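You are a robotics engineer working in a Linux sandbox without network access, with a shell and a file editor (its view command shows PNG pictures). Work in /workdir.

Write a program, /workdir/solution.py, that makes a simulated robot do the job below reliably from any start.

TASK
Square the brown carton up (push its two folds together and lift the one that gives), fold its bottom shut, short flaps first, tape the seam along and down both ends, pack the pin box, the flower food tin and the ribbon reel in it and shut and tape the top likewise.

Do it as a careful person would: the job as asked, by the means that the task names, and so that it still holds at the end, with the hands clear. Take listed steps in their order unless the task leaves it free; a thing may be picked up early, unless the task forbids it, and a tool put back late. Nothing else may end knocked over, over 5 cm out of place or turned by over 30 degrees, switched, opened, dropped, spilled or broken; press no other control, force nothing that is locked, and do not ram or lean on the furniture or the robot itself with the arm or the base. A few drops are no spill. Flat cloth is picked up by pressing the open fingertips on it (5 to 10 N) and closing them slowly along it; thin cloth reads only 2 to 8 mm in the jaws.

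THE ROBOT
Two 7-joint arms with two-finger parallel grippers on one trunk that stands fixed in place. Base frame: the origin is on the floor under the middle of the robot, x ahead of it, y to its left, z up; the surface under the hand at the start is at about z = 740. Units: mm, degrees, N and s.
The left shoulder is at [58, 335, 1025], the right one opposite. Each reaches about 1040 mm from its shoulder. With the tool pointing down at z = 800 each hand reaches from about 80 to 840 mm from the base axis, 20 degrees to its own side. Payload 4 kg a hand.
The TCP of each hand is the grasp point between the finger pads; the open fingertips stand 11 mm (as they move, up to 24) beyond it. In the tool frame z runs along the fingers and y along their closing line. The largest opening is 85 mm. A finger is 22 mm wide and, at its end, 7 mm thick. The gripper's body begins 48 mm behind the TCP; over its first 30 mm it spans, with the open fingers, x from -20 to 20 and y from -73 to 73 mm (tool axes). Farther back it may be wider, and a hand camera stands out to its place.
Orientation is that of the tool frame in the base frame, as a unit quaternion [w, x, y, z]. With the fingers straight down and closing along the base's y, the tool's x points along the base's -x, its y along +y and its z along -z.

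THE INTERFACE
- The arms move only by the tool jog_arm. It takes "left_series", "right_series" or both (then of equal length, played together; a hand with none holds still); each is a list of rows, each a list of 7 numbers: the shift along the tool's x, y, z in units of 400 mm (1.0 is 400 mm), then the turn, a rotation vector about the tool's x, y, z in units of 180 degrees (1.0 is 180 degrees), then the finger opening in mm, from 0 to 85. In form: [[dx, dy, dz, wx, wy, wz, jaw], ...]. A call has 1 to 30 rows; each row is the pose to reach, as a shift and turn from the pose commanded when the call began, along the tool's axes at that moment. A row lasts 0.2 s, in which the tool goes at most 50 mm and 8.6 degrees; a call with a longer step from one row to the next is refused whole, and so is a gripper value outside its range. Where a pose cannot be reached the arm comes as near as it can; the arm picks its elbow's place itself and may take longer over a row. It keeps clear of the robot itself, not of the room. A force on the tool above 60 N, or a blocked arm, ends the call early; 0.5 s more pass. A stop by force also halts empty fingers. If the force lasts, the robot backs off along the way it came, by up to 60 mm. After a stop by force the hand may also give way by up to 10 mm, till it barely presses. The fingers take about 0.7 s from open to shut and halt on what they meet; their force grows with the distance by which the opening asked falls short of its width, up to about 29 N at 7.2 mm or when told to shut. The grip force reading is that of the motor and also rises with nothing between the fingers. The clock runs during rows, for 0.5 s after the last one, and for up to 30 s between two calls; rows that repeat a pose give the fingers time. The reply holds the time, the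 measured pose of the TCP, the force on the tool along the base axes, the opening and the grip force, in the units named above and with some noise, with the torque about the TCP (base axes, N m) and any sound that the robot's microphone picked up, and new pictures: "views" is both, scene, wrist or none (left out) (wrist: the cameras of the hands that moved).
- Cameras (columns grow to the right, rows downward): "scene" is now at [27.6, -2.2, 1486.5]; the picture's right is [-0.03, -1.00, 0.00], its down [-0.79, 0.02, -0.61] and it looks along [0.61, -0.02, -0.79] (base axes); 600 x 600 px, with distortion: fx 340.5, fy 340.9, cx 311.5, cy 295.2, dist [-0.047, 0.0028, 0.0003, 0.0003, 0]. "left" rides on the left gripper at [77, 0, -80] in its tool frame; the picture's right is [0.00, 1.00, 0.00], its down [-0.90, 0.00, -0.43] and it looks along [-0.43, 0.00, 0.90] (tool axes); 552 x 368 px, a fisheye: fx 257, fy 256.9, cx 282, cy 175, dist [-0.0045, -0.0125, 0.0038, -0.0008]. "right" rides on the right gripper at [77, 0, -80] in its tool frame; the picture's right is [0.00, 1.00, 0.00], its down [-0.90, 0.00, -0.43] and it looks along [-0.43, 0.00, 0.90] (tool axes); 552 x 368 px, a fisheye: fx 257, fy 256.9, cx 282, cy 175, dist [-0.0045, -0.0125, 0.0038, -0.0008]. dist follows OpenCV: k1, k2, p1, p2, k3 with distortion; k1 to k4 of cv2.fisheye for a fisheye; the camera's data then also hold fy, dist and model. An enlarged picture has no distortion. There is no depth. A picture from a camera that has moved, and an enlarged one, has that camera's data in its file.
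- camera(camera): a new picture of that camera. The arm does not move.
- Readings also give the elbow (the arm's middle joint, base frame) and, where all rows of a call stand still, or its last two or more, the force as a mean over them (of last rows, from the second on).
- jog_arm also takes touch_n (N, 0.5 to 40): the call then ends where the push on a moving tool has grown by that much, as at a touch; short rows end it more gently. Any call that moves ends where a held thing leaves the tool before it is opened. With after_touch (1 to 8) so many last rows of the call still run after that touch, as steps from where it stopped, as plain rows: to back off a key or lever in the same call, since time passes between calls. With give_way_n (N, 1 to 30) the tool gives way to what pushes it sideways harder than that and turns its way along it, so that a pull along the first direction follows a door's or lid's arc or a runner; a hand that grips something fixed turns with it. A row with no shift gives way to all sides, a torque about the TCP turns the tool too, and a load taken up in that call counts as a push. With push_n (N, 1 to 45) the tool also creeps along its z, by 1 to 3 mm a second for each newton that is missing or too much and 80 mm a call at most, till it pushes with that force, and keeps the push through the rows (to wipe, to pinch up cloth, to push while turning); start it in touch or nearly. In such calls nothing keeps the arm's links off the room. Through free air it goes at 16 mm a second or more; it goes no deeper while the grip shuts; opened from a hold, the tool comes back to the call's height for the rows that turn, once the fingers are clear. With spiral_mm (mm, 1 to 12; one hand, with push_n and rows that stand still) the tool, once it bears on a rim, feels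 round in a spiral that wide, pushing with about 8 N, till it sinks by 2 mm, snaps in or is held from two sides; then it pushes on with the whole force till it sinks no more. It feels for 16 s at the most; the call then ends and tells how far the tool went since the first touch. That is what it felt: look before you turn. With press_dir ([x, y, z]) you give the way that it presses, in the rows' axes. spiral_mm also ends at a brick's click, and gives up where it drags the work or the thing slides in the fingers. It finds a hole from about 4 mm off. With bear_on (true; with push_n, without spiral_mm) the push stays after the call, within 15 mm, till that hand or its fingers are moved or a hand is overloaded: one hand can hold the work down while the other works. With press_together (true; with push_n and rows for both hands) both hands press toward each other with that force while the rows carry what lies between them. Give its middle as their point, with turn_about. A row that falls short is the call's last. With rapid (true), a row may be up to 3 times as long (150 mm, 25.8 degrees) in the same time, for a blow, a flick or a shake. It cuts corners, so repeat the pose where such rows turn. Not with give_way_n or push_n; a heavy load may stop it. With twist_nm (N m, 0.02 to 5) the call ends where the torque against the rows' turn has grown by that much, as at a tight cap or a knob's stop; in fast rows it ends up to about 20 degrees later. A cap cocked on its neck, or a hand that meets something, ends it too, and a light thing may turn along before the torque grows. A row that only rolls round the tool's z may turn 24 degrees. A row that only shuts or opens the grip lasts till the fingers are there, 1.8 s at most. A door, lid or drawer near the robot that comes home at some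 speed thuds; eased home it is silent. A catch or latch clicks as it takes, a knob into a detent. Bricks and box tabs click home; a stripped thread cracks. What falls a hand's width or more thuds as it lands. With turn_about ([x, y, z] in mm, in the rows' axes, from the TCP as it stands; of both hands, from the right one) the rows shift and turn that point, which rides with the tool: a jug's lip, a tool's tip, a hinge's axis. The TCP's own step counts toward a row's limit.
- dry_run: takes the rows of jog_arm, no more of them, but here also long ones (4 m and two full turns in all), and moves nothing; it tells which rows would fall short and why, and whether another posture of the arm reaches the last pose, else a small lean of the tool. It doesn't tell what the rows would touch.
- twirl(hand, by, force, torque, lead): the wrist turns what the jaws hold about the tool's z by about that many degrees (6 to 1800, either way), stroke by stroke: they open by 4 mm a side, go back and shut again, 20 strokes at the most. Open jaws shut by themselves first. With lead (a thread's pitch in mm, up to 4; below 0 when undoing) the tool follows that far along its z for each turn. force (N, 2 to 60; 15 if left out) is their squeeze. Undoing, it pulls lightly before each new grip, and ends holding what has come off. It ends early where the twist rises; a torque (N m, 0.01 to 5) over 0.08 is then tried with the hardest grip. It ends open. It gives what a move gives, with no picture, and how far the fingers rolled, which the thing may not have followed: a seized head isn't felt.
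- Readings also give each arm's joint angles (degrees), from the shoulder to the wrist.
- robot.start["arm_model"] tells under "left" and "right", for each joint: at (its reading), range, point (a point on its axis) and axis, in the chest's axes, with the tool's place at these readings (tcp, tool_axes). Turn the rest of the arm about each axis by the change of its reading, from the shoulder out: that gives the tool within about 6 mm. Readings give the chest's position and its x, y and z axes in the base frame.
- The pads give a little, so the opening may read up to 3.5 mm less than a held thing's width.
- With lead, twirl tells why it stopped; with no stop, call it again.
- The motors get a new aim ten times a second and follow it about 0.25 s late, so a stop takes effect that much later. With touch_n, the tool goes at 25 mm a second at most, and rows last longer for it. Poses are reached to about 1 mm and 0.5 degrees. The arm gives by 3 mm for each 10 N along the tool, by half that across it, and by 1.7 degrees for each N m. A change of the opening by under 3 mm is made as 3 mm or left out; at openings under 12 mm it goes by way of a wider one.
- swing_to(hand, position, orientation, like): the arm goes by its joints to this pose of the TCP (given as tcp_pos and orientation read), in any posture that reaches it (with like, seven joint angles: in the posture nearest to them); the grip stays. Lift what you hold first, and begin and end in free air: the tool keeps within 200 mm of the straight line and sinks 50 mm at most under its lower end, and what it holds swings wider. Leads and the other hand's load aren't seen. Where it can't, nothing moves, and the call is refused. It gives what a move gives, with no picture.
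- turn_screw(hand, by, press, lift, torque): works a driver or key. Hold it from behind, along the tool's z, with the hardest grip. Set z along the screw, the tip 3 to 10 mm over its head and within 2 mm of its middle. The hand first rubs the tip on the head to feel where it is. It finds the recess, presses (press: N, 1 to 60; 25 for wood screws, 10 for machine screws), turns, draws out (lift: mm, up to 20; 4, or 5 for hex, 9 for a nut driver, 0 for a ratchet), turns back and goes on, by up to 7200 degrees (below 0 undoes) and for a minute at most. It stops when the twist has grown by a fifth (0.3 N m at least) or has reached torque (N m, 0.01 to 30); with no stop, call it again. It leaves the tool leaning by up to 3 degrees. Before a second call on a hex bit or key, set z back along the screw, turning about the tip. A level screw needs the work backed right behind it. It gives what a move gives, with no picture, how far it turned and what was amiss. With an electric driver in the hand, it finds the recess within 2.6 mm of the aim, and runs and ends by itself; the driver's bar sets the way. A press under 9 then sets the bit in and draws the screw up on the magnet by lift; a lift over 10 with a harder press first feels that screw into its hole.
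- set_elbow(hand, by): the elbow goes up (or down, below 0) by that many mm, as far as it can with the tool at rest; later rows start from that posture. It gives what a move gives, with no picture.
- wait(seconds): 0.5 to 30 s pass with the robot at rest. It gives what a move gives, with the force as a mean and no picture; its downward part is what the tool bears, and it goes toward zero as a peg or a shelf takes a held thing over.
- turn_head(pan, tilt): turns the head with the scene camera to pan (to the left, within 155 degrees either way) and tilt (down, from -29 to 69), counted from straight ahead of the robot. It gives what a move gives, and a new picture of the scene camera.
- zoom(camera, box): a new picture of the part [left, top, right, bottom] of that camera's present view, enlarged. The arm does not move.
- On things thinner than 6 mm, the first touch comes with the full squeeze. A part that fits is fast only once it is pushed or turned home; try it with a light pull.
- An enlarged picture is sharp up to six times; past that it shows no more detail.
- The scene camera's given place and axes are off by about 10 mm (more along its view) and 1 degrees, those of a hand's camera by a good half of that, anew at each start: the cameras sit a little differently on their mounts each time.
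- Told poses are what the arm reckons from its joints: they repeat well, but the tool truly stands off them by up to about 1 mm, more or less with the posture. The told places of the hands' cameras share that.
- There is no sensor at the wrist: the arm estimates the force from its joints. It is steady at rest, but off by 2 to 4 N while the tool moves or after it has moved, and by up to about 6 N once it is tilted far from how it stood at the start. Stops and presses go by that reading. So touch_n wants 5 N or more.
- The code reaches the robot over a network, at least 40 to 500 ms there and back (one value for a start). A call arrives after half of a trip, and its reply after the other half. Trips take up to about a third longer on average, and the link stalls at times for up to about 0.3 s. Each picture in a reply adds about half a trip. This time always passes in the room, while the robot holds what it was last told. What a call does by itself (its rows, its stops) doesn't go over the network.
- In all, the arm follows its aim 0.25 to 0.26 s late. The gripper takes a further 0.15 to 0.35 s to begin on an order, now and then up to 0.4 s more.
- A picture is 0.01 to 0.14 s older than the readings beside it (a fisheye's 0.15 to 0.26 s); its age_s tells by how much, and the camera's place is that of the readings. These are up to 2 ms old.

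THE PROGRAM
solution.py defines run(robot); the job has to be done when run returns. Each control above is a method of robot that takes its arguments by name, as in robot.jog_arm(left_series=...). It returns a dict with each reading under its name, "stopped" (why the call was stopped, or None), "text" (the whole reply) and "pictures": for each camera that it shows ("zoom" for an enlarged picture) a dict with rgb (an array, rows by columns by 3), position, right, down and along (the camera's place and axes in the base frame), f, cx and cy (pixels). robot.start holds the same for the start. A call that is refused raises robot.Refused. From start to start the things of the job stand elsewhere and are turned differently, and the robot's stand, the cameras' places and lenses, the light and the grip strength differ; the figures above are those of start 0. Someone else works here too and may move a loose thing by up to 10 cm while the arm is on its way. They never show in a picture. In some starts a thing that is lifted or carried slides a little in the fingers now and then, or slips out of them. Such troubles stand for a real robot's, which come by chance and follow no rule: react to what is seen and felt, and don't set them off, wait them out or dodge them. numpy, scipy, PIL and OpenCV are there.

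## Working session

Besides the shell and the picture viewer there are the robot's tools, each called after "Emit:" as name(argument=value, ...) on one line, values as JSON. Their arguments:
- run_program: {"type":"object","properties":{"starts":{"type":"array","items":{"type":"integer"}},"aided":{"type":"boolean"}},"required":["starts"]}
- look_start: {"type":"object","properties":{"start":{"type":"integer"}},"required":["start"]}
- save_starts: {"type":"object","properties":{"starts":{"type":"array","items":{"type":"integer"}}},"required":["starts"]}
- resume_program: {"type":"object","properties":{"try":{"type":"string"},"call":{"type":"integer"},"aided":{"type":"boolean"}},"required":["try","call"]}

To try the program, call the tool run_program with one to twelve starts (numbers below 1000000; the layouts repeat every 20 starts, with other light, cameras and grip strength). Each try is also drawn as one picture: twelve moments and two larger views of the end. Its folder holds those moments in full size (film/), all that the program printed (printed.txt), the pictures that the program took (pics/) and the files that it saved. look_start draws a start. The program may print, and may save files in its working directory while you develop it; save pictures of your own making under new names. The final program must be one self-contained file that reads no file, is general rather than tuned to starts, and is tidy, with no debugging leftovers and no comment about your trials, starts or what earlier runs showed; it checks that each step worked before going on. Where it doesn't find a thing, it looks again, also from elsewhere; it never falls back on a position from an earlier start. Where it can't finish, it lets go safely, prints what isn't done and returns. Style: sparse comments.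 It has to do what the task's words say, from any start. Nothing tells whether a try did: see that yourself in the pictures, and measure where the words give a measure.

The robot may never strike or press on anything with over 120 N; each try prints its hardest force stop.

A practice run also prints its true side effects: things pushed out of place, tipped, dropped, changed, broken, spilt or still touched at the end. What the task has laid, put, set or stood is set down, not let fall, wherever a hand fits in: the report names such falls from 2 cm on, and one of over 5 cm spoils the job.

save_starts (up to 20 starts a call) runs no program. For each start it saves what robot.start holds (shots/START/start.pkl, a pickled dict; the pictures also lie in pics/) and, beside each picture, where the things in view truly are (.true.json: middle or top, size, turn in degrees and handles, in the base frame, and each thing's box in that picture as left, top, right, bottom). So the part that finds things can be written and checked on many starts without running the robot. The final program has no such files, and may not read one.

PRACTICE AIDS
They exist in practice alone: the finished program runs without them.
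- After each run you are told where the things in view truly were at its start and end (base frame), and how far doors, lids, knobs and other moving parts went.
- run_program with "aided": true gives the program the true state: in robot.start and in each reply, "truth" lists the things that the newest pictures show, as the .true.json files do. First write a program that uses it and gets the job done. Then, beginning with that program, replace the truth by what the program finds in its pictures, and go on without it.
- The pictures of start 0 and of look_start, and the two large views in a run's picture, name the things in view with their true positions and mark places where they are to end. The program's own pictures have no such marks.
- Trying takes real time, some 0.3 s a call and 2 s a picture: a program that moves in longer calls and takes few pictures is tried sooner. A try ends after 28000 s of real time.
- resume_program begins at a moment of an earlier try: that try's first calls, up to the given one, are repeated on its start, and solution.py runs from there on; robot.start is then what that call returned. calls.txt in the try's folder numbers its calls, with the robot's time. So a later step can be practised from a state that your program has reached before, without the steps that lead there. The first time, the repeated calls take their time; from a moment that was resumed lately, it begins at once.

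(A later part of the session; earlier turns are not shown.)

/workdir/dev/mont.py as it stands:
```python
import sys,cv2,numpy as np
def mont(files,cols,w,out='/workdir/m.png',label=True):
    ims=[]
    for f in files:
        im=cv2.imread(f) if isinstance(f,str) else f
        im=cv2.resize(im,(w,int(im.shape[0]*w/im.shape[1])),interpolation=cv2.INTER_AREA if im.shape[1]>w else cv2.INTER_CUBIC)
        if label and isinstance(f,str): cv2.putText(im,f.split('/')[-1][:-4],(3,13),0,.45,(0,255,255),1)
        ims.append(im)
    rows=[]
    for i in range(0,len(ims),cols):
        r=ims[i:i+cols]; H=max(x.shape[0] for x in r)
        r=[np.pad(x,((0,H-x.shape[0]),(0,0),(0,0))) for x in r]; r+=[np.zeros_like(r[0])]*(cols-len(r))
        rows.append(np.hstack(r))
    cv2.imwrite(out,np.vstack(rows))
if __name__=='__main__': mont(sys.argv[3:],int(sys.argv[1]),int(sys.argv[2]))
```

```bash
cd /workdir; sed -n 1,360p dev/parts/f_job.py
```

```text
# ---------------------------------------------------------------- the job

SEAM_YAW = -170
FOUND = 0.4


class Job:
    def __init__(self, robot):
        self.arms, self.eyes = Arms(robot), Eyes(robot)
        self.carton, self.gun, self.leaflet, self.goods = Carton(), tape_gun(), leaflet(), goods()
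        self.edge = self.spot = None
        self.put_back = {}
        self.gun_in_hand = None

    # ---- looking

    def loose(self):
        return [self.gun] + [thing for thing in self.goods if not thing.packed]

    def park(self):
        self.arms.fly({hand: Pose(vec(430, -60 + side * 400, 1060), down(side * 180), self.arms.aim[hand].jaw)
                       for hand, side in SIDE.items()})

    def calibrate(self):
        eye, views = np.array(self.eyes.scene['position']), []
        for x, z in ((440, 1100), (580, 880), (400, 880)):
            goals = {}
            for hand, side in SIDE.items():
                p = vec(x, -110 + side * 150, z)
                back = unit(eye - p)
                goals[hand] = Pose(p, frame(np.cross(back, np.cross(-side * Y, back)), back), CALIBRATION_JAW)
            self.arms.fly(goals, hold=2)
            views.append((self.eyes.shot(vec(x, -110, z), 270), [self.arms.pose(hand) for hand in SIDE]))
        if self.eyes.calibrate(views) > 2.5:
            raise Failed('the camera does not agree with the hands')

    def survey(self):
        self.park()
        picture = self.eyes.overview()
        line = picture.fit(TABLE_EDGE, Place(vec(370, -130, TABLE), np.eye(3)), 130, 8)
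        self.edge = line.p[0] - (line.p[1] + 130) * line.R[0, 1] / line.R[1, 1]
        starts = [Place(vec(x, y, self.leaflet.place.p[2]), np.eye(3)) for x in (700, 830) for y in (-250, -50)]
        self.leaflet.place = picture.best(self.leaflet.model, [
            picture.fit(self.leaflet.model, start, 110, 20, finest=1) for start in starts])
        for thing in [self.carton] + self.loose():
            self.find(thing, picture)

    def find(self, thing, picture):
        """Search the overview for a thing and, failing that, the hands' views of the table."""
        for hand, y in ((None, 0), ('left', 120), ('left', -130), ('right', -420)):
            if hand:
                self.arms.fly({hand: Pose(vec(520, y, 1150), down(SIDE[hand] * 180), 85)})
                picture = self.eyes.look_from(hand)
                self.park()
            place = picture.search(thing)
            if picture.score(thing.model, place) > FOUND:
                thing.place = place
                self.locate(thing)
                return
        raise Failed(f'the {thing.name} is not to be seen')

    def locate(self, thing):
        """Measure a thing's place anew; it may have been moved. Returns the picture."""
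        for _ in range(3):
            before = thing.middle()
            picture = self.eyes.look(before, thing.radius() + 50)
            place = picture.best(thing.model, [picture.fit(thing.model, thing.place, reach, min(turn, thing.symmetry))
                                               for reach, turn in ((14, 5), (110, 35))])
            if picture.score(thing.model, place) < FOUND:
                break
            thing.place = place
            if norm(thing.middle() - before) < 45:
                if thing is self.carton and thing.skew < 10:
                    self.tell_ends(picture)
                return picture
        raise Failed(f'the {thing.name} is not where it was')

    def tell_ends(self, picture):
        """The slots between the upper flaps of the flat carton lie off its middle, toward the short wall."""
        carton = self.carton
        slots = np.array([(HALF_D - HALF_U, end * h, 4) for end in (BOTTOM, TOP) for h in range(60, 115, 5)])
        shade = picture.rgb.sum(2)
        lines = [np.array([carton.middle() + (slots + X * k) @ (R @ carton.place.R).T for k in range(-5, 6)])
                 for R in (np.eye(3), rot(Z, 180))]
        this_way, other_way = (np.ptp(np.log(picture.sample(shade, line) + 0.01).mean(1)) for line in lines)
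        if other_way > this_way:
            carton.place = Place(carton.place.p + carton.place.R[:, 0] * 2 * HALF_D, rot(Z, 180) @ carton.place.R)

    def measure_skew(self, picture, angles):
        carton = self.carton
        fits = {}
        for skew in angles:
            model = carton_model(skew, carton.folds)
            place = picture.fit(model, carton.place, 10, 2, finest=0.7)
            fits[skew] = picture.score(model, place), place
        carton.skew = max(fits, key=lambda skew: fits[skew][0])
        carton.place = fits[carton.skew][1]
        carton.reshape()

    def measure_folds(self, picture, end, flaps):
        carton = self.carton
        for i in flaps:
            scores = {}
            for carton.folds[end][i] in range(0, 100, 3):
                scores[carton.folds[end][i]] = picture.score(carton_model(carton.skew, carton.folds), carton.place)
            carton.folds[end][i] = max(scores, key=scores.get)
        carton.reshape()
        carton.place = picture.fit(carton.model, carton.place, 5, 2)
        return [carton.folds[end][i] for i in flaps]

    def approach(self, thing, hover):
        """Bring the hands over a thing and look again from there."""
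        for _ in range(3):
            before = thing.place
            self.arms.fly(hover())
            self.locate(thing)
            if norm(thing.place.p - before.p) + 100 * norm(rotvec(before.R.T @ thing.place.R)) < 15:
                return
            self.arms.shift({hand: Z * 60 for hand in hover()})
        raise Failed(f'the {thing.name} does not stay in place')

    def stand_by(self, **yaws):
        """Both hands beside and above the carton, pointing down, at these yaws or as they are."""
        middle = at_height(self.carton.middle(), max(self.carton.place.p[2] + 150, 960))
        self.arms.fly({hand: Pose(middle + Y * side * 270,
                                  down(yaws.get(hand, tilt_and_yaw(hand, self.arms.aim[hand].R)[1])),
                                  self.arms.aim[hand].jaw) for hand, side in SIDE.items()})

    # ---- squaring up

    def arrange(self):
        """Drag the flat carton under two fingertips till its folds face the hands."""
        for _ in range(7):
            middle, yaw = self.carton.middle(), heading(self.carton.place.R[:, 0])
            obstacles = [np.c_[thing.posts()[:, :3], np.full(len(thing.discs), weight)] for thing, weight in (
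                (self.leaflet, 6), (self.gun, 2), *((thing, 1) for thing in self.goods))]
            route = drag_route(middle, yaw, obstacles, self.edge)
            if not len(route):
                return
            self.drag(route[np.maximum.accumulate(abs(route[:, 2] - yaw)) <= 60])
            self.park()
            picture = self.eyes.overview()
            self.locate(self.carton)
            for thing in self.loose():
                thing.place = picture.fit(thing.model, thing.place, 70, min(thing.symmetry, 25))

    def drag(self, route):
        def spots(stage, bearing):
            u, h = 135 * cos(bearing), 92 * sin(bearing)
            return {hand: vec(*stage[:2], TABLE + np.interp(side * u, (-HALF_U - HALF_D, -30), (7, 12)))
                    + rot(Z, stage[2]) @ vec(u, h, 0) * side for hand, side in SIDE.items()}

        def merit(bearing):
            pairs = np.array([list(spots(stage, bearing).values()) for stage in route])
            return (pairs[:, 0, 1] - pairs[:, 1, 1]).min() - 4 * excess(pairs[..., 0], self.edge + 30, 680).max()

        def hands(stage, lift):
            return {hand: touching(leaning(-Y * SIDE[hand], 12, Y * SIDE[hand]), 0, spot + Z * lift, Z)
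                    for hand, spot in spots(stage, bearing).items()}

        bearing = max(range(0, 360, 10), key=merit)
        before = self.carton.middle()
        self.stand_by(left=270, right=-270)
        self.arms.fly(hands(route[0], 70))
        self.locate(self.carton)
        if norm(self.carton.middle() - before) > 20:
            return
        self.arms.together([hands(route[0], 6)])
        self.arms.together([hands(route[0], -4)], step=4, hold=1)
        route[1:-1] = (route[:-2] + route[1:-1] + route[2:]) / 3
        self.arms.together([hands(stage, -4) for stage in route[1:]], step=14, hold=1)
        self.arms.together([hands(route[-1], 120)])
        R = rot(Z, route[-1][2])
        self.carton.place = Place(vec(*route[-1][:2], self.carton.place.p[2]) - R[:, 0] * HALF_D, R)

    def at_fold(self, side, along, height, lean):
        """A hand with the inner edges of its fingertips at a line across the lying carton."""
        p, R = self.carton.place
        outward = -side * R[:, 0]
        hand = leaning(-outward, lean, outward)
        return Pose(at_height(p, TABLE + height) + R[:, 0] * along - hand @ vec(-11, 0, tip_length(70)), hand, 70)

    def opening(self, skew):
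        """The hands at the folds as the carton opens, pressing less the further it is open."""
        press = np.interp(skew, (10, 20, 30, 45, 90), (18, 13, 9, 6, 4))
        lean = np.interp(skew, (25, 75), (8, 27))
        behind = HALF_U + np.interp(skew, (10, 60, 90), (0, 2, 4))
        height = BOARD + 2 * HALF_D * sin(skew) - np.interp(skew, (30, 75), (0, 12))
        return {'left': self.at_fold(1, press - behind, 22 * sin(lean) + 0.7, lean),
                'right': self.at_fold(-1, HALF_U + 2 * HALF_D * cos(skew) + 4 * sin(skew) - press, height, 15)}

    def push_folds(self, rise):
        """Push the folds together and lift the right one. Returns whether it gave."""
        arms, carton = self.arms, self.carton

        def hands(press, lift):
            return {'left': self.at_fold(1, press - HALF_U, 3.3 + lift, 8),
                    'right': self.at_fold(-1, HALF_U + 2 * HALF_D * cos(carton.skew) - press,
                                          2 * HALF_D * sin(carton.skew) + rise + lift, 15)}

        def span():
            left, right = (arms.pose(hand).p + arms.pose(hand).R @ vec(-11, 0, tip_length(70)) for hand in SIDE)
            return norm(left - right)

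        self.approach(carton, lambda: hands(-9, 75))
        arms.together([hands(-9, 55)])
        if arms.together([hands(-8, 10)], step=5, touch_n=10):
            raise Failed('something is in the way of the fingers')
        arms.together([hands(-8, 0)], step=5)
        arms.together([hands(18, 0)], step=5, hold=2)
        flat = span()
        lifted = [self.opening(carton.skew + k) for k in (6, 10, 15)]
        arms.together(lifted, step=3, hold=2)
        if 300 < span() < flat - 2:
            return True
        arms.together(lifted[::-1] + [hands(4, 0), hands(-9, 0), hands(-9, 75)], step=8)
        return False

    def open_up(self):
        arms, carton = self.arms, self.carton
        self.stand_by(left=270, right=-270)
        if not any(self.push_folds(rise) for rise in (4.6, 6.1, 3.1)):
            raise Failed('the folds do not give')
        arms.together([self.opening(skew) for skew in range(carton.skew + 20, 93, 5)], step=8, turn=3, hold=1)
        u = carton.place.R[:, 0]
        arms.move({'right': [shifted(self.opening(skew)['right'], u * 12) for skew in range(80, 29, -10)]}, step=15)
        arms.shift({'right': u * 50 + Z * 130})
        carton.skew = 38
        self.measure_skew(self.eyes.look(carton.middle(), 230), range(2, 66, 3))
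        if carton.skew < 25:
            raise Failed('the carton fell flat again')

    def on_corner(self, skew, back=0, sink=0):
        """The right hand with a finger on each wall of the upper right corner."""
        p, R = self.carton.place
        u = R[:, 0]
        corner = at_height(p, TABLE + 3.8 - sink) + u * HALF_U + 2 * HALF_D * (u * cos(skew) + Z * sin(skew))
        inward = -u * cos(skew / 2) - Z * sin(skew / 2)
        jaw = 2 * (35 * sin(skew / 2) + 3.9 * cos(skew / 2))
        depth = 35 * cos(skew / 2) - 3.9 * sin(skew / 2) - back
        return Pose(corner + inward * (depth - tip_length(jaw)), frame(inward, R[:, 1]), jaw)

    def bend_over(self):
        """The folds spring back, so they are bent well past square and brought back."""
        arms, carton = self.arms, self.carton
        u = carton.place.R[:, 0]
        backstop = self.opening(90)['left']
        if norm(arms.aim['left'].p - backstop.p) > 15:
            self.stand_by(left=270, right=-180)
            arms.fly({'left': shifted(backstop, Z * 90 - u * 15)})
            arms.move({'left': [shifted(backstop, -u * 12), shifted(backstop, -u * 4)]}, step=12)
        arms.fly({'right': shifted(self.on_corner(carton.skew, 55), Z * 70)})
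        arms.move({'right': [self.on_corner(carton.skew, 45)]})

        def arc(start, end):
            return [self.on_corner(skew, 0, np.interp(skew, (60, 88, 105, 125), (0, 8, 8, 6)))
                    for skew in np.linspace(start, end, int(abs(end - start) / 3) + 2)]

        arms.move({'right': arc(carton.skew, 90)}, step=8, hold=1)
        arms.move({'left': [shifted(arms.aim['left'], Z * 10 - u * 15), shifted(arms.aim['left'], Z * 190 - u * 110)]})
        arms.move({'right': arc(90, 139)}, hold=4)
        arms.move({'right': arc(139, 90)}, hold=1)
        arms.move({'right': [self.on_corner(90, 25)]}, step=5)
        arms.move({'right': [self.on_corner(90, 110)]})
        self.stand_by(left=90, right=-90)
        carton.skew = 89
        carton.reshape()
        self.measure_skew(self.locate(carton), (*range(35, 80, 5), *range(80, 98, 2)))

    def square(self):
        if self.carton.skew < 10:
            self.arrange()
        if self.carton.skew < 25:
            self.open_up()
        for _ in range(2):
            self.bend_over()
            if abs(self.carton.skew - 90) < 5:
                return
        if abs(self.carton.skew - 90) > 9:
            raise Failed('the carton does not stay square')

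    # ---- turning the carton

    def roll(self, axis, off_middle, carry, rest):
        """Tip the carton a quarter turn away from the robot between both hands, and set it on the work spot.

        axis is the carton's axis that it turns about; carry and rest are heights of its middle.
        """
        arms, carton = self.arms, self.carton
        half = (HALF_U if axis == 0 else HALF_D) + BOARD + 0.2

        def hands(middle, across, degrees, gap):
            up = rot(across, degrees - 45) @ Z
            grip = middle + rot(across, degrees) @ Z * off_middle
            poses = {}
            for hand, side in SIDE.items():
                R = frame(-side * across * cos(40) - up * sin(40), up)
                poses[hand] = Pose(grip + side * across * (half + gap) - R @ vec(11, 0, tip_length(60)), R, 60)
            return poses

        def across():
            return toward(carton.place.R[:, axis], Y)

        self.spot = work_spot(np.vstack([thing.posts() for thing in self.loose()]), self.edge,
                              self.leaflet.posts()[:, 0].min() - 10)
        self.stand_by(left=90, right=-90)
        self.approach(carton, lambda: hands(carton.place.p + Z * 60, across(), 0, 70))
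        start, goal, first = carton.place.p, at_height(self.spot, TABLE + rest), across()
        arms.together([hands(start, first, 0, 25)])
        free = arms.force('left') - arms.force('right')
        arms.together([hands(start, first, 0, -4.5)], step=6, hold=2)
        if (arms.force('left') - arms.force('right') - free) @ first < 5:
            arms.together([hands(start, first, 0, -7)], step=6, hold=2)
            half -= 2.5
        carry = TABLE + carry
        arms.together([hands(at_height(start, carry), first, 0, -4.5)], step=15)
        arms.together([hands(at_height(start + (goal - start) * k, carry), unit(first + (Y - first) * k), 90 * k, -4.5)
                       for k in (1 / 3, 2 / 3, 1)], step=20, turn=6)
        arms.together([hands(goal + Z * 10, Y, 90, -4.5)], step=15)
        arms.together([hands(goal, Y, 90, -4.5)], step=4, hold=1)
        arms.together([hands(goal, Y, 90, 10)], step=4)
        arms.together([hands(goal, Y, 90, 30), hands(goal + Z * 60, Y, 90, 70)])
        carton.place = Place(goal, rot(Y, 90) @ rot(Z, 90 - heading(first)) @ carton.place.R)
        self.stand_by(left=90, right=-90)
        self.locate(carton)

    def stand_on_top(self):
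        if self.carton.place.R[2, 1] > -0.9:
            self.roll(0, 25, 150, HINGE['long'] + FLAP - 0.5)

    def turn_over(self):
        if self.carton.place.R[2, 1] < -0.9:
            self.roll(2, 0, 172, HALF_U + BOARD)
        if self.carton.place.R[2, 1] < 0.9:
            self.roll(2, 0, 130, HINGE['long'] + BOARD / 2)

    def swivel(self, by):
        """Turn the standing carton on the table by a pinch on a long flap."""
        arms, carton = self.arms, self.carton
        flap = toward(carton.place.R[:, 2], rot(Z, -by / 2) @ vec(-1, -1, 0))
        yaw = min((wrap(heading(flap) + k, -180) for k in (90, -90)), key=lambda yaw: abs(yaw + by / 2 + 200))

        def pinch(share, lift=0, jaw=0):
            p, R = carton.place
            middle = p + (at_height(self.spot, p[2]) - p) * share
            out = rot(Z, by * share) @ toward(R[:, 2], flap)
            point = middle + out * (HALF_D + BOARD / 2) + Z * (HINGE['long'] + FLAP - 8 + lift)
            return Pose(point, down(wrap(heading(out) + 90, yaw + by * share) if abs(wrap(
                heading(out) + 90 - yaw - by * share)) < 90 else heading(out) - 90), jaw)

        self.stand_by(right=yaw)
        arms.move({'right': [shifted(arms.aim['right'], Z * max(0, pinch(0, 70).p[2] - arms.aim['right'].p[2]))]})
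        self.approach(carton, lambda: {'right': pinch(0, 70, 40)})
        if arms.move({'right': [pinch(0, 40, 40), pinch(0, 0, 40)]}, step=10, touch_n=10):
            raise Failed('the fingers met the flap')
        if not 1.5 < arms.grip('right', 0) < 9:
            raise Failed('the flap is not between the fingers')
        arms.move({'right': [pinch(share) for share in np.linspace(0, 1, 15)[1:]]}, step=20)
        arms.grip('right', 40)
        arms.move({'right': [pinch(1, 70, 40)]})
```

```bash
cd /workdir; sed -n 361,720p dev/parts/f_job.py; cat dev/vis.py dev/build.sh; ls -la --time-style=full-iso runs/037_start0 runs/037_start13 | head -70
```

```text
        arms.shift({'right': -Y * 150})
        carton.place = Place(at_height(self.spot, carton.place.p[2]), rot(Z, by) @ carton.place.R)

    def face(self, yaw):
        """Turn the carton till its seam runs at this yaw."""
        for _ in range(3):
            by = (yaw - heading(self.carton.place.R[:, 0]) + 90) % 180 - 90
            if abs(by) < 9 and norm((self.carton.place.p - self.spot)[:2]) < 25:
                return
            if abs(by) > 60 and (by > 0) != (abs(cos(yaw)) > 0.7):
                by -= 180 * np.sign(by)
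            self.swivel(by)
            self.stand_by()
            self.locate(self.carton)
        raise Failed('the carton does not turn')

    # ---- flaps

    def on_flap(self, kind, outward, fold, off, radius, R):
        """Shut fingertips on the outside of a flap of the upper end."""
        hinge = self.carton.place.p + Z * HINGE[kind] + outward * (HALF_U if kind == 'short' else HALF_D)
        normal = outward * cos(fold) + Z * sin(fold)
        return touching(R, 0, hinge + (Z * cos(fold) - outward * sin(fold)) * radius + normal * (BOARD + off), normal)

    def fold_short(self, end):
        """The short flaps spring back too, so they are pushed deep into the carton."""
        arms, carton = self.arms, self.carton

        def hands(fold, off=0, lift=0):
            poses = {}
            for hand, side in SIDE.items():
                outward = toward(carton.place.R[:, 0], Y * side)
                R = leaning(-outward, np.interp(fold, (100, 150), (15, 10)), outward)
                poses[hand] = shifted(self.on_flap('short', outward, fold, off, 48, R), Z * lift)
            return poses

        self.face(-90)
        for deepest in (158, 165):
            self.stand_by(left=270, right=-270)
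            self.approach(carton, lambda: hands(0, 45, 50))
            arms.together([hands(0, 20)])
            arms.together([hands(fold) for fold in np.linspace(0, deepest, 21)], step=10, hold=3)
            arms.together([hands(fold) for fold in range(deepest - 10, 60, -10)], step=12)
            arms.together([hands(60, 0, 90)])
            self.stand_by()
            carton.folds[end][1::2] = 85, 85
            carton.reshape()
            folds = self.measure_folds(self.locate(carton), end, (1, 3))
            if min(folds) >= 80:
                return
        if min(folds) < 75:
            raise Failed('the short flaps do not stay down')

    def fold_long(self, end):
        arms, carton = self.arms, self.carton

        def hands(fold, off=0, lift=0):
            poses = {}
            for hand, side in SIDE.items():
                outward = toward(carton.place.R[:, 2], Y * side)
                pose = self.on_flap('long', outward, fold, off, np.interp(fold, (0, 90), (56, 46)),
                                    leaning(-outward, 42, Z))
                poses[hand] = shifted(pose, Z * lift)
            return poses

        self.face(SEAM_YAW)
        self.stand_by(left=100, right=-80)
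        self.approach(carton, lambda: hands(0, 70, 30))
        arms.together([hands(0, 15)])
        arms.together([hands(fold) for fold in range(0, 101, 5)], step=6, hold=2)
        arms.together([hands(fold) for fold in range(90, 30, -10)], step=10)
        arms.together([hands(30, 50, 20)])
        self.stand_by()
        carton.folds[end][::2] = 47, 47
        carton.reshape()
        if min(self.measure_folds(self.locate(carton), end, (0, 2))) < 33:
            raise Failed('the long flaps are not folded')

    # ---- taping

    def take_gun(self):
        arms, gun = self.arms, self.gun

        def grasp(lift):
            return Pose(gun.place.p + gun.place.R @ GUN_GRIP + Z * lift, frame(-Z, gun.place.R[:, 0]), 50)

        self.stand_by(right=-180)
        self.approach(gun, lambda: {'right': grasp(130)})
        arms.move({'right': [grasp(65)]})
        if arms.move({'right': [grasp(0)]}, step=5, touch_n=10):
            raise Failed('the fingers met the tape gun')
        self.put_back['right'] = grasp(2)
        if not 18 < arms.grip('right', 0) < 27:
            raise Failed('the tape gun is not in the fingers')
        arms.carrying.add('right')
        arms.shift({'right': Z * 270}, step=30)

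    def set_down(self, hand):
        """Put what the hand took back where it lay."""
        arms, goal = self.arms, self.put_back[hand]
        if hand in arms.carrying:
            arms.fly({hand: shifted(goal, Z * 240)._replace(jaw=0)})
            arms.move({hand: [shifted(goal, Z * 130)._replace(jaw=0)]})
            arms.carrying.discard(hand)
            arms.move({hand: [goal._replace(jaw=0)]}, step=10, hold=1)
        arms.grip(hand, goal.jaw)
        del self.put_back[hand]
        arms.shift({hand: Z * 150})

    @staticmethod
    def gun_attitude(seam, pitch):
        """Hanging nose down in the seam's plane; pitch swings the nose along the seam."""
        return frame(np.cross(Z, seam), seam * sin(pitch) - Z * cos(pitch))

    def right_gun(self):
        """The gun droops in the jaws. Swing it against a left fingertip till it hangs square to the hand."""
        arms = self.arms
        seam, middle = direction(SEAM_YAW), vec(430, -150, 1200)
        right = np.cross(Z, seam)

        def swung(degrees):
            return rot(Y, -degrees) @ np.diag([1., -1, -1])

        def hand(degrees):
            return Pose(middle, self.gun_attitude(seam, 0) @ swung(degrees).T, 0)

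        R = leaning(right, 80, Z)
        stop = Pose(middle - Z * 95 - seam * 12 - right * (GUN_HEIGHT + 2) - R[:, 2] * tip_length(0), R, 0)
        arms.fly({'right': Pose(vec(450, -350, 1130), down(heading(right) - 180), 0),
                  'left': shifted(stop, -right * 150)})
        arms.move({'right': [hand(45)], 'left': [shifted(stop, -right * 60)]})
        arms.move({'left': [stop]})
        arms.move({'right': [hand(-17)]}, turn=4, hold=2)
        arms.move({'left': [shifted(stop, -right * 160)]})
        self.gun_in_hand = Place(-swung(-16) @ GUN_GRIP, swung(-16))

    def measure_gun(self):
        """Measure how the gun sits in the jaws. Returns by how much it is swung, in degrees."""
        tool, held = self.arms.pose('right'), self.gun_in_hand
        guess = Place(tool.p + tool.R @ held.p, tool.R @ held.R)
        picture = self.eyes.look(guess.p, 190)
        place = picture.fit(GUN, guess, 24, 20, tool.R[:, [2, 0, 1]])
        if picture.score(GUN, place) < FOUND:
            raise Failed('the tape gun does not sit in the jaws as it should')
        self.gun_in_hand = Place((place.p - tool.p) @ tool.R, tool.R.T @ place.R)
        return np.degrees(np.arctan2(self.gun_in_hand.R[2, 0], self.gun_in_hand.R[0, 0]))

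    def on_lid(self, along, height):
        return self.carton.place.p + self.carton.seam() * along + Z * (HINGE['long'] + BOARD / 2 + height)

    def roller_at(self, along, height, pitch):
        held = self.gun_in_hand
        R = self.gun_attitude(self.carton.seam(), pitch) @ held.R.T
        return Pose(self.on_lid(along, height) - R @ (held.p + held.R @ ROLLER), R, 0)

    def run_roller(self, *stations, step=4):
        self.arms.move({'right': [self.roller_at(*station) for station in stations]}, step=step, turn=3, hold=2)

    def hold_lid(self, along, R):
        """Press both long flaps down with the left hand, a finger on either side of the seam."""
        def hand(height):
            return touching(R, 56, self.on_lid(along, height), Z)

        self.arms.fly({'left': shifted(hand(90), Y * 150)})
        self.arms.move({'left': [hand(90), hand(55)]})
        self.arms.move({'left': [hand(-8)]}, step=6, hold=1)

    def leave_lid(self):
        pose = self.arms.aim['left']
        self.arms.move({'left': [shifted(pose, Z * 45), shifted(pose, Z * 70 + Y * 190)]}, step=25)

    def tape_far_end(self, right):
        """Feel for the far wall by the torque on the hand and roll up it. Returns the roller's station."""
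        arms, wall = self.arms, -HALF_U - BOARD - ROLLER_RADIUS
        for torque in (0.8, 1.05):
            self.run_roller((wall - 12, -58, 5), step=10)
            free, along = arms.moment('right') @ right, wall + 2
            for _ in range(5):
                self.run_roller((along, -58, 5))
                missing = torque - (arms.moment('right') @ right - free)
                if missing < 0.1:
                    break
                along += min(4, missing / 0.1)
            arms.heard.clear()
            self.run_roller((along, -30, 5), (along, -14, 2))
            if 'rip' in arms.heard:
                return along
            self.run_roller((wall - 12, -14, 5))
        raise Failed('the tape does not take on the far end')

    def lay_tape(self):
        arms, seam = self.arms, self.carton.seam()
        right, end = np.cross(Z, seam), HALF_U + BOARD
        self.run_roller((-end - 35, -58, 5), step=30)
        free = arms.force('right')
        self.hold_lid(25, leaning(-seam, 15, seam))
        lag = self.tape_far_end(right) + 108

        height = ROLLER_RADIUS - 1.5
        self.run_roller((lag - 110, -3, -8), (lag - 107, 6, -12), (lag / 2 - 101, 11, -15), step=3)
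        for along, pitch in ((-88, -18), (-72, -20), (-52, -20), (-15, -24), (22, -30), (58, -38), (90, -46)):
            self.run_roller((along, height, pitch), step=6)
            height += np.clip(((arms.force('right') - free) @ Z - 6) / 3.5, -2, 4)
            if along == -52:
                self.leave_lid()
                self.measure_drift()
        self.hold_lid(-30, leaning(right, 25, -right))

        radii = np.linspace(height, ROLLER_RADIUS - 3, 4)
        self.run_roller(*[(end + radius * sin(bend), radius * cos(bend), pitch)
                          for radius, bend, pitch in zip(radii, (0, 30, 60, 90), (-50, -58, -67, -75))], step=3)
        along = end + radii[-1]
        for height in (-10, -22, -40, -60):
            self.run_roller((along, height, -75))
            along += np.clip(((arms.force('right') - free) @ seam - 4.5) / 1.8, -2.5, 3)

        arms.heard.clear()
        self.run_roller((end + 27, -60, -70), (end + 57, -10, -58), (end + 72, 40, -50), step=9)
        if 'snap' not in arms.heard:
            self.run_roller((end + 80, 120, -45), step=12)
        self.leave_lid()

    def measure_drift(self):
        pass

    def is_taped(self, end):
        carton = self.carton
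        carton.folds[end] = [90] * 4
        carton.reshape()
        picture = self.locate(carton)
        right, near = np.cross(Z, carton.seam()), HALF_U + BOARD
        strips = [[self.on_lid(along, 0) + right * side for along in range(start, start + 60, 5)]
                  for start in (-95, -30, 35) for side in (-8, 8)]
        strips.append([self.on_lid(near, -depth) for depth in range(8, 38, 3)])
        if min(picture.share(TAPE, strip) for strip in strips) > 0.5:
            return True
        self.measure_folds(picture, end, (0, 2))
        return False

    def tape(self, end):
        arms = self.arms
        self.take_gun()
        for _ in range(3):
            self.right_gun()
            self.locate(self.carton)
            arms.fly({'right': self.roller_at(-145, 95, 5)})
            if -26 < self.measure_gun() < -4:
                break
        else:
            raise Failed('the tape gun does not hang straight')
        self.lay_tape()
        arms.shift({'right': Z * 60 - Y * 170})
        self.set_down('right')
        self.stand_by(left=90)
        if not self.is_taped(end):
            raise Failed('the tape does not cover the seam')

    # ---- packing

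    def pick(self, thing):
        """Take a thing with the left hand. Returns the hand's lean."""
        arms, stowing = self.arms, self.goods[thing]

        def grasp():
            others = [other for other in (self.carton, self.leaflet, *self.loose()) if other is not thing]
            return best_grasp(thing, stowing, np.vstack([other.posts() for other in others]))

        self.locate(thing)
        pose, lean = grasp()
        arms.fly({'left': pose._replace(p=at_height(pose.p, 990) * (0, 0.5, 1) + vec(500, 120, 0))})
        before = thing.place
        self.approach(thing, lambda: {'left': shifted(grasp()[0], Z * 100)})
        pose, lean = grasp() if norm(thing.place.p - before.p) > 0 else (pose, lean)
        arms.fly({'left': shifted(pose, Z * 55)})
        if arms.move({'left': [pose]}, step=5, touch_n=10):
            raise Failed(f'the fingers met the {thing.name}')
        self.put_back['left'] = shifted(pose, Z * 1)
        if abs(arms.grip('left', 0) - stowing.width) > 6:
            raise Failed(f'the {thing.name} is not in the fingers')
        arms.carrying.add('left')
        arms.shift({'left': Z * 30}, step=10)
        return lean

    def pack(self, thing):
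        arms, carton, stowing = self.arms, self.carton, self.goods[thing]
        if thing.packed:
            return
        self.face(180)
        self.park()
        lean = self.pick(thing)
        floor = TABLE + 2 * BOARD + 0.5

        def inside(station, lift, jaw=0):
            away = -carton.seam()
            point = at_height(carton.place.p, floor + GRASP_HEIGHT + lift) + away * station
            return holding(point, away * stowing.facing, lean, 0, jaw)

        above = inside(stowing.lower, 195)
        start = arms.aim['left']
        arms.move({'left': [start._replace(p=at_height(start.p + (above.p - start.p) * 0.1, above.p[2]))]}, step=30)
        self.locate(carton)
        arms.fly({'left': inside(stowing.lower, 195)})
        arms.move({'left': [inside(stowing.lower, 160)]}, step=15)
        met = arms.move({'left': [inside(stowing.lower, 12)]}, step=5, touch_n=12)
        if met and arms.pose('left').p[2] > inside(0, 45).p[2]:
            arms.move({'left': [inside(stowing.lower, 195)]}, step=15)
            raise Failed(f'the {thing.name} does not go in')
        if not met:
            met = arms.move({'left': [inside(stowing.lower, 4), inside(stowing.slide, 3)]}, step=3, touch_n=8)
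        if not met:
            arms.move({'left': [inside(stowing.slide, -1)]}, step=2, touch_n=6)
        arms.carrying.discard('left')
        del self.put_back['left']
        arms.grip('left', stowing.width + 7)
        arms.shift({'left': Z * 45}, step=8)
        arms.move({'left': [inside(stowing.lower, 200, stowing.width + 7)]}, step=15)
        thing.place = Place(at_height(inside(stowing.slide, 0).p, floor + thing.height / 2), frame(Z, carton.seam()))
        picture = self.eyes.look_from('left')
        self.stand_by()
        if picture.score(thing.model, picture.fit(thing.model, thing.place, 25, min(thing.symmetry, 10))) < 0:
            raise Failed(f'the {thing.name} is not in the carton')
        thing.packed = True

    # ---- the whole

    def let_go(self):
        """Put back whatever is held and take the hands away upward."""
        arms = self.arms
        arms.forget_aims()
        for hand in list(arms.carrying):
            if arms.pose(hand).jaw < 10:
                arms.carrying.discard(hand)
        for hand in list(self.put_back):
            if hand not in arms.carrying:
                arms.grip(hand, self.put_back.pop(hand).jaw)
        arms.move({hand: [shifted(pose, -pose.R[:, 2] * 20), shifted(pose, Z * max(20, 1060 - pose.p[2]))]
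                   for hand, pose in arms.aim.items()}, step=20)
        self.park() if not self.put_back else arms.shift({'left': Y * 100})
        for hand in list(self.put_back):
            self.set_down(hand)

    def steps(self):
        def shut(end, name):
            return [(f'fold the short {name} flaps', self.fold_short, end),
                    (f'fold the long {name} flaps', self.fold_long, end), (f'tape the {name}', self.tape, end)]

        return [('calibrate the camera', self.calibrate), ('find the things', self.survey),
                ('square the carton up', self.square), ('stand it bottom up', self.stand_on_top),
                *shut(BOTTOM, 'bottom'), ('turn it over', self.turn_over),
                *[(f'pack the {thing.name}', self.pack, thing) for thing in self.goods],
                *shut(TOP, 'top'), ('take the hands away', self.park)]
import sys,json,pickle,glob,time; sys.path.insert(0,'/workdir/dev')
from prog import *
import prog
np.set_printoptions(precision=1, suppress=True, linewidth=200)
def load(path):
    c=json.load(open(path[:-4]+'.json')); c['rgb']=cv2.imread(path)[:,:,::-1].copy(); return c
def q2m(q): return Rotation.from_quat(np.roll(q,-1)).as_matrix()
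COL={PLAIN:(255,255,0),CARD:(0,255,0),TAPE:(0,255,255),RED:(255,0,255),BLUE:(0,128,255),GREEN:(0,0,255),DARK:(0,255,0),WHITE:(0,0,255)}
def draw(shot,pic,items,scale=1,im=None):
    if im is None: im=cv2.resize(shot['rgb'][:,:,::-1],None,fx=scale,fy=scale,interpolation=cv2.INTER_CUBIC)
    for model,place in items:
        pts,ac,a,b=visible_edges(model,(pic.eye-place.p)@place.R,4)
        uv=(pic.project(pts@place.R.T+place.p)+.5)*scale-.5
        for p,x,y in zip(uv,a,b):
            if abs(p).max()<5000: cv2.circle(im,(int(round(p[0])),int(round(p[1]))),0 if scale<1.5 else 1,COL[max(x,y) if x!=y else PLAIN],-1)
    return im
def zl(run,n):
    d=pickle.load(open(glob.glob('/workdir/runs/%03d_*/z%02d.pkl'%(run,n))[0],'rb')); d['shot']['rgb']=cv2.imdecode(d['shot']['rgb'],1); return d
def st(run,i=None):
    fs=sorted(glob.glob('/workdir/runs/%03d_*/step_*.pkl'%run)); 
    if i is not None: fs=[f for f in fs if int(f.split('_')[-2])==i]
    return pickle.load(open(fs[-1],'rb'))
cd /workdir/dev; cat parts/[a-z]_*.py > prog.py
runs/037_start0:
total 11936
drwxr-xr-x  4 agent agent    4096 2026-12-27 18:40:45.919710788 +0000 .
drwxr-xr-x 39 agent agent    4096 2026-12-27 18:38:58.227715624 +0000 ..
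-rw-r--r--  1 agent agent     211 1970-01-01 00:00:00.000000000 +0000 calls.txt
drwxr-xr-x  2 agent agent    4096 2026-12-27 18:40:45.907710788 +0000 film
-rw-r--r--  1 agent agent  969864 1970-01-01 00:00:00.000000000 +0000 film.png
-rw-r--r--  1 agent agent    1303 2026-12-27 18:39:26.803905418 +0000 moves.txt
drwxr-xr-x  2 agent agent    4096 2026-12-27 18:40:34.236986722 +0000 pics
-rw-r--r--  1 agent agent     609 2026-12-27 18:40:34.831711286 +0000 printed.txt
-rw-r--r--  1 agent agent     100 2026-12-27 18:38:58.235790414 +0000 solution.py
-rw-r--r--  1 agent agent 3458754 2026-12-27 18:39:02.651715425 +0000 step_00_1.2.pkl
-rw-r--r--  1 agent agent 1157613 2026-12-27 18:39:18.887714696 +0000 step_01_9.3.pkl
-rw-r--r--  1 agent agent 1156614 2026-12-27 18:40:34.831711286 +0000 step_02_17.5.pkl
-rw-r--r--  1 agent agent  102348 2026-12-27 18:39:58.485748029 +0000 v05_carton.jpg
-rw-r--r--  1 agent agent  110949 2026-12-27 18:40:24.579383483 +0000 v06_tape_gun.jpg
-rw-r--r--  1 agent agent   89891 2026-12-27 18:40:29.975993988 +0000 v07_pin_box.jpg
-rw-r--r--  1 agent agent   91766 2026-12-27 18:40:32.714712026 +0000 v08_ribbon_reel.jpg
-rw-r--r--  1 agent agent   92371 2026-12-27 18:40:34.823063053 +0000 v09_flower_food_tin.jpg
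-rw-r--r--  1 agent agent  595865 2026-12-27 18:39:08.607872049 +0000 z01.pkl
-rw-r--r--  1 agent agent  591931 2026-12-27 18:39:12.235381070 +0000 z02.pkl
-rw-r--r--  1 agent agent  554601 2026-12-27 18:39:15.500924752 +0000 z03.pkl
-rw-r--r--  1 agent agent  591274 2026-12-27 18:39:30.297647469 +0000 z04.pkl
-rw-r--r--  1 agent agent  518443 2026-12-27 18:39:56.275713017 +0000 z05.pkl
-rw-r--r--  1 agent agent  547941 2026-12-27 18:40:23.079344417 +0000 z06.pkl
-rw-r--r--  1 agent agent  505426 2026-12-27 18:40:29.285232942 +0000 z07.pkl
-rw-r--r--  1 agent agent  513056 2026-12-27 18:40:32.218491096 +0000 z08.pkl
-rw-r--r--  1 agent agent  506046 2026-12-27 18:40:34.276517313 +0000 z09.pkl

runs/037_start13:
total 10792
drwxr-xr-x  4 agent agent    4096 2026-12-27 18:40:48.043710692 +0000 .
drwxr-xr-x 39 agent agent    4096 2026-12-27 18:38:58.227715624 +0000 ..
-rw-r--r--  1 agent agent     213 1970-01-01 00:00:00.000000000 +0000 calls.txt
drwxr-xr-x  2 agent agent    4096 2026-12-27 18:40:48.031710693 +0000 film
-rw-r--r--  1 agent agent  909870 1970-01-01 00:00:00.000000000 +0000 film.png
-rw-r--r--  1 agent agent    1311 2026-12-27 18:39:27.067714329 +0000 moves.txt
drwxr-xr-x  2 agent agent    4096 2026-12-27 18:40:36.050711089 +0000 pics
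-rw-r--r--  1 agent agent     611 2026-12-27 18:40:36.591711207 +0000 printed.txt
-rw-r--r--  1 agent agent     100 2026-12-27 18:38:57.215970642 +0000 solution.py
-rw-r--r--  1 agent agent 3458755 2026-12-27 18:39:02.115715449 +0000 step_00_1.3.pkl
-rw-r--r--  1 agent agent 1157620 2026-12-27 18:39:18.883714696 +0000 step_01_10.4.pkl
-rw-r--r--  1 agent agent 1156616 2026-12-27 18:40:36.591711207 +0000 step_02_18.8.pkl
-rw-r--r--  1 agent agent   95001 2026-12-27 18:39:58.526549887 +0000 v05_carton.jpg
-rw-r--r--  1 agent agent   83508 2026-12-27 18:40:25.704667323 +0000 v06_tape_gun.jpg
-rw-r--r--  1 agent agent   66849 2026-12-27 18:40:31.276245358 +0000 v07_pin_box.jpg
-rw-r--r--  1 agent agent   64697 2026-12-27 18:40:33.779193005 +0000 v08_ribbon_reel.jpg
-rw-r--r--  1 agent agent   62854 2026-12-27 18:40:36.584007393 +0000 v09_flower_food_tin.jpg
-rw-r--r--  1 agent agent  494551 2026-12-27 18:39:08.480771148 +0000 z01.pkl
-rw-r--r--  1 agent agent  504486 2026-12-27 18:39:12.532028816 +0000 z02.pkl
-rw-r--r--  1 agent agent  464835 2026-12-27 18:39:15.665007125 +0000 z03.pkl
-rw-r--r--  1 agent agent  490090 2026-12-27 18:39:30.760262830 +0000 z04.pkl
-rw-r--r--  1 agent agent  446479 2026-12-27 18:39:56.809549829 +0000 z05.pkl
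-rw-r--r--  1 agent agent  423818 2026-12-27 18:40:24.084515190 +0000 z06.pkl
-rw-r--r--  1 agent agent  359490 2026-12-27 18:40:30.695191360 +0000 z07.pkl
-rw-r--r--  1 agent agent  370253 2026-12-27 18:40:33.274910982 +0000 z08.pkl
-rw-r--r--  1 agent agent  365526 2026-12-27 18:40:36.087131866 +0000 z09.pkl
```

```bash
cd /workdir; python3 dev/mont.py 2 750 runs/037_start0/v06_tape_gun.jpg runs/037_start13/v06_tape_gun.jpg runs/037_start0/v09_flower_food_tin.jpg runs/037_start13/v09_flower_food_tin.jpg; cat runs/037_start13/printed.txt; cat shots/13/pics/*scene.true.json | head -c 3500
```

```text
== 0 calibrate the camera  t=1.3 real=0
  mount [ 0.7  0.7 20.4  0.5  0.7  0.6]
== 1 find the things  t=10.4 real=16
  [19] z05 1.47 carton [467.5 -98.  813.5] yaw 6.3 skew 2 folds 0/?/?/0 ?/?/?/? 
  [19] z06 1.02 tape gun [ 538.6 -391.9  769. ] yaw -5.5 ERR [2.6 0.1 0. ] -0.5 
  [19] z07 1.73 pin box [367.9 156.  754. ] yaw 86.5 ERR [-0.1 -0.   0. ] -0.5 
  [19] z08 1.82 ribbon reel [456.  148.3 755. ] yaw 0.0 ERR [-0.  -0.7  0. ] 0.0 
  [19] z09 1.34 flower food tin [543.5 117.5 760. ] yaw 0.0 ERR [2.5 0.5 0. ] 0.0 
  edge 312 leaflet [720.9 -82.6 872. ] white [129.5 126.6 124.8]
== end t=18.8 real=94
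{"time_s": 0.0, "things": [{"name": "brown carton", "centre": [467.0, -98.0, 742.0], "size": [200.0, 101.0, 4.0], "yaw": 6.0, "tilt": 0, "foot_top_z": [740.0, 743.0], "box": [321, 285, 365, 294]}, {"name": "pin box", "centre": [368.0, 156.0, 754.0], "size": [80.0, 50.0, 28.0], "yaw": -93.0, "tilt": 0, "foot_top_z": [740.0, 768.0], "box": [204, 283, 244, 309]}, {"name": "brown carton inside", "top": [472.0, -142.0, 813.0], "size": [188.0, 128.0], "yaw": 6.0}, {"name": "flower food tin", "centre": [541.0, 117.0, 760.0], "size": [52.0, 52.0, 40.0], "yaw": 106.0, "tilt": 0, "foot_top_z": [740.0, 780.0], "box": [231, 215, 254, 242]}, {"name": "ribbon reel", "centre": [456.0, 149.0, 755.0], "size": [54.0, 54.0, 30.0], "yaw": -159.0, "tilt": 0, "foot_top_z": [740.0, 770.0], "box": [216, 248, 242, 275]}, {"name": "brown carton back top flap", "centre": [597.0, 4.0, 751.0], "handles": [[594.0, 31.0, 751.0]], "moves": "turns", "axis": [-0.99, -0.11, 0.0], "pivot": [601.0, -32.0, 751.0], "now": 0.0, "shut_open": [90.0, 0.0], "box": [270, 180, 310, 245]}, {"name": "brown carton left bottom flap", "centre": [446.0, -183.0, 748.0], "handles": [[472.0, -207.0, 749.0]], "moves": "turns", "axis": [0.99, 0.11, 0.03], "pivot": [443.0, -147.0, 748.0], "now": 0.0, "shut_open": [90.0, 0.0], "box": [350, 231, 393, 285]}, {"name": "brown carton left wall", "centre": [437.0, -101.0, 748.0], "moves": "turns", "axis": [0.11, -0.99, 0.0], "pivot": [507.0, -93.0, 749.0], "now": 2.0, "shut_open": [90.0, 0.0], "box": [312, 235, 365, 293]}, {"name": "brown carton front top flap", "centre": [458.0, -12.0, 742.0], "handles": [[455.0, 15.0, 742.0]], "moves": "turns", "axis": [0.99, 0.11, 0.0], "pivot": [462.0, -47.0, 742.0], "now": 0.0, "shut_open": [90.0, 0.0], "box": [279, 237, 321, 298]}, {"name": "brown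 carton front bottom flap", "centre": [477.0, -183.0, 742.0], "handles": [[448.0, -214.0, 742.0]], "moves": "turns", "axis": [-0.99, -0.11, 0.0], "pivot": [473.0, -148.0, 742.0], "now": 0.0, "shut_open": [90.0, 0.0], "box": [352, 230, 395, 285]}, {"name": "brown carton left top flap", "centre": [428.0, -19.0, 748.0], "handles": [[425.0, 8.0, 748.0]], "moves": "turns", "axis": [-0.99, -0.11, -0.03], "pivot": [432.0, -54.0, 748.0], "now": 0.0, "shut_open": [90.0, 0.0], "box": [283, 241, 323, 297]}, {"name": "brown carton back bottom flap", "centre": [616.0, -168.0, 751.0], "handles": [[651.0, -192.0, 751.0]], "moves": "turns", "axis": [0.99, 0.11, 0.0], "pivot": [612.0, -133.0, 751.0], "now": 0.0, "shut_open": [90.0, 0.0], "box": [335, 171, 380, 234]}, {"name": "brown carton back wall", "centre": [606.0, -82.0, 751.0], "moves": "turns", "axis": [0.11, -0.99, 0.0], "pivot": [706.0, -71.0, 749.0], "now": 178.0, "shut_open": [90.0, 0.0], "box": [296, 173, 352, 241]}, {"name": "red tape gun", "centre": [536.0, -392.0, 769.0], "size": [307.0, 125.0, 58.0], "yaw": -5.0, "tilt": 0, "foot_top_z": [740.0, 798.0], "handles": [[441.0, -402.0, 769.0]], "box": [421, 162, 477, 275]}, {"name": "carton leaflet", "centre": [811.0, -71.0, 873.0], "size": [420.0, 193.0, 265.0], "yaw": -83.0, "tilt": 0, "foot_top_z": [740.0, 1005.0], "box": [212, 34, 400, 187]}]}
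```

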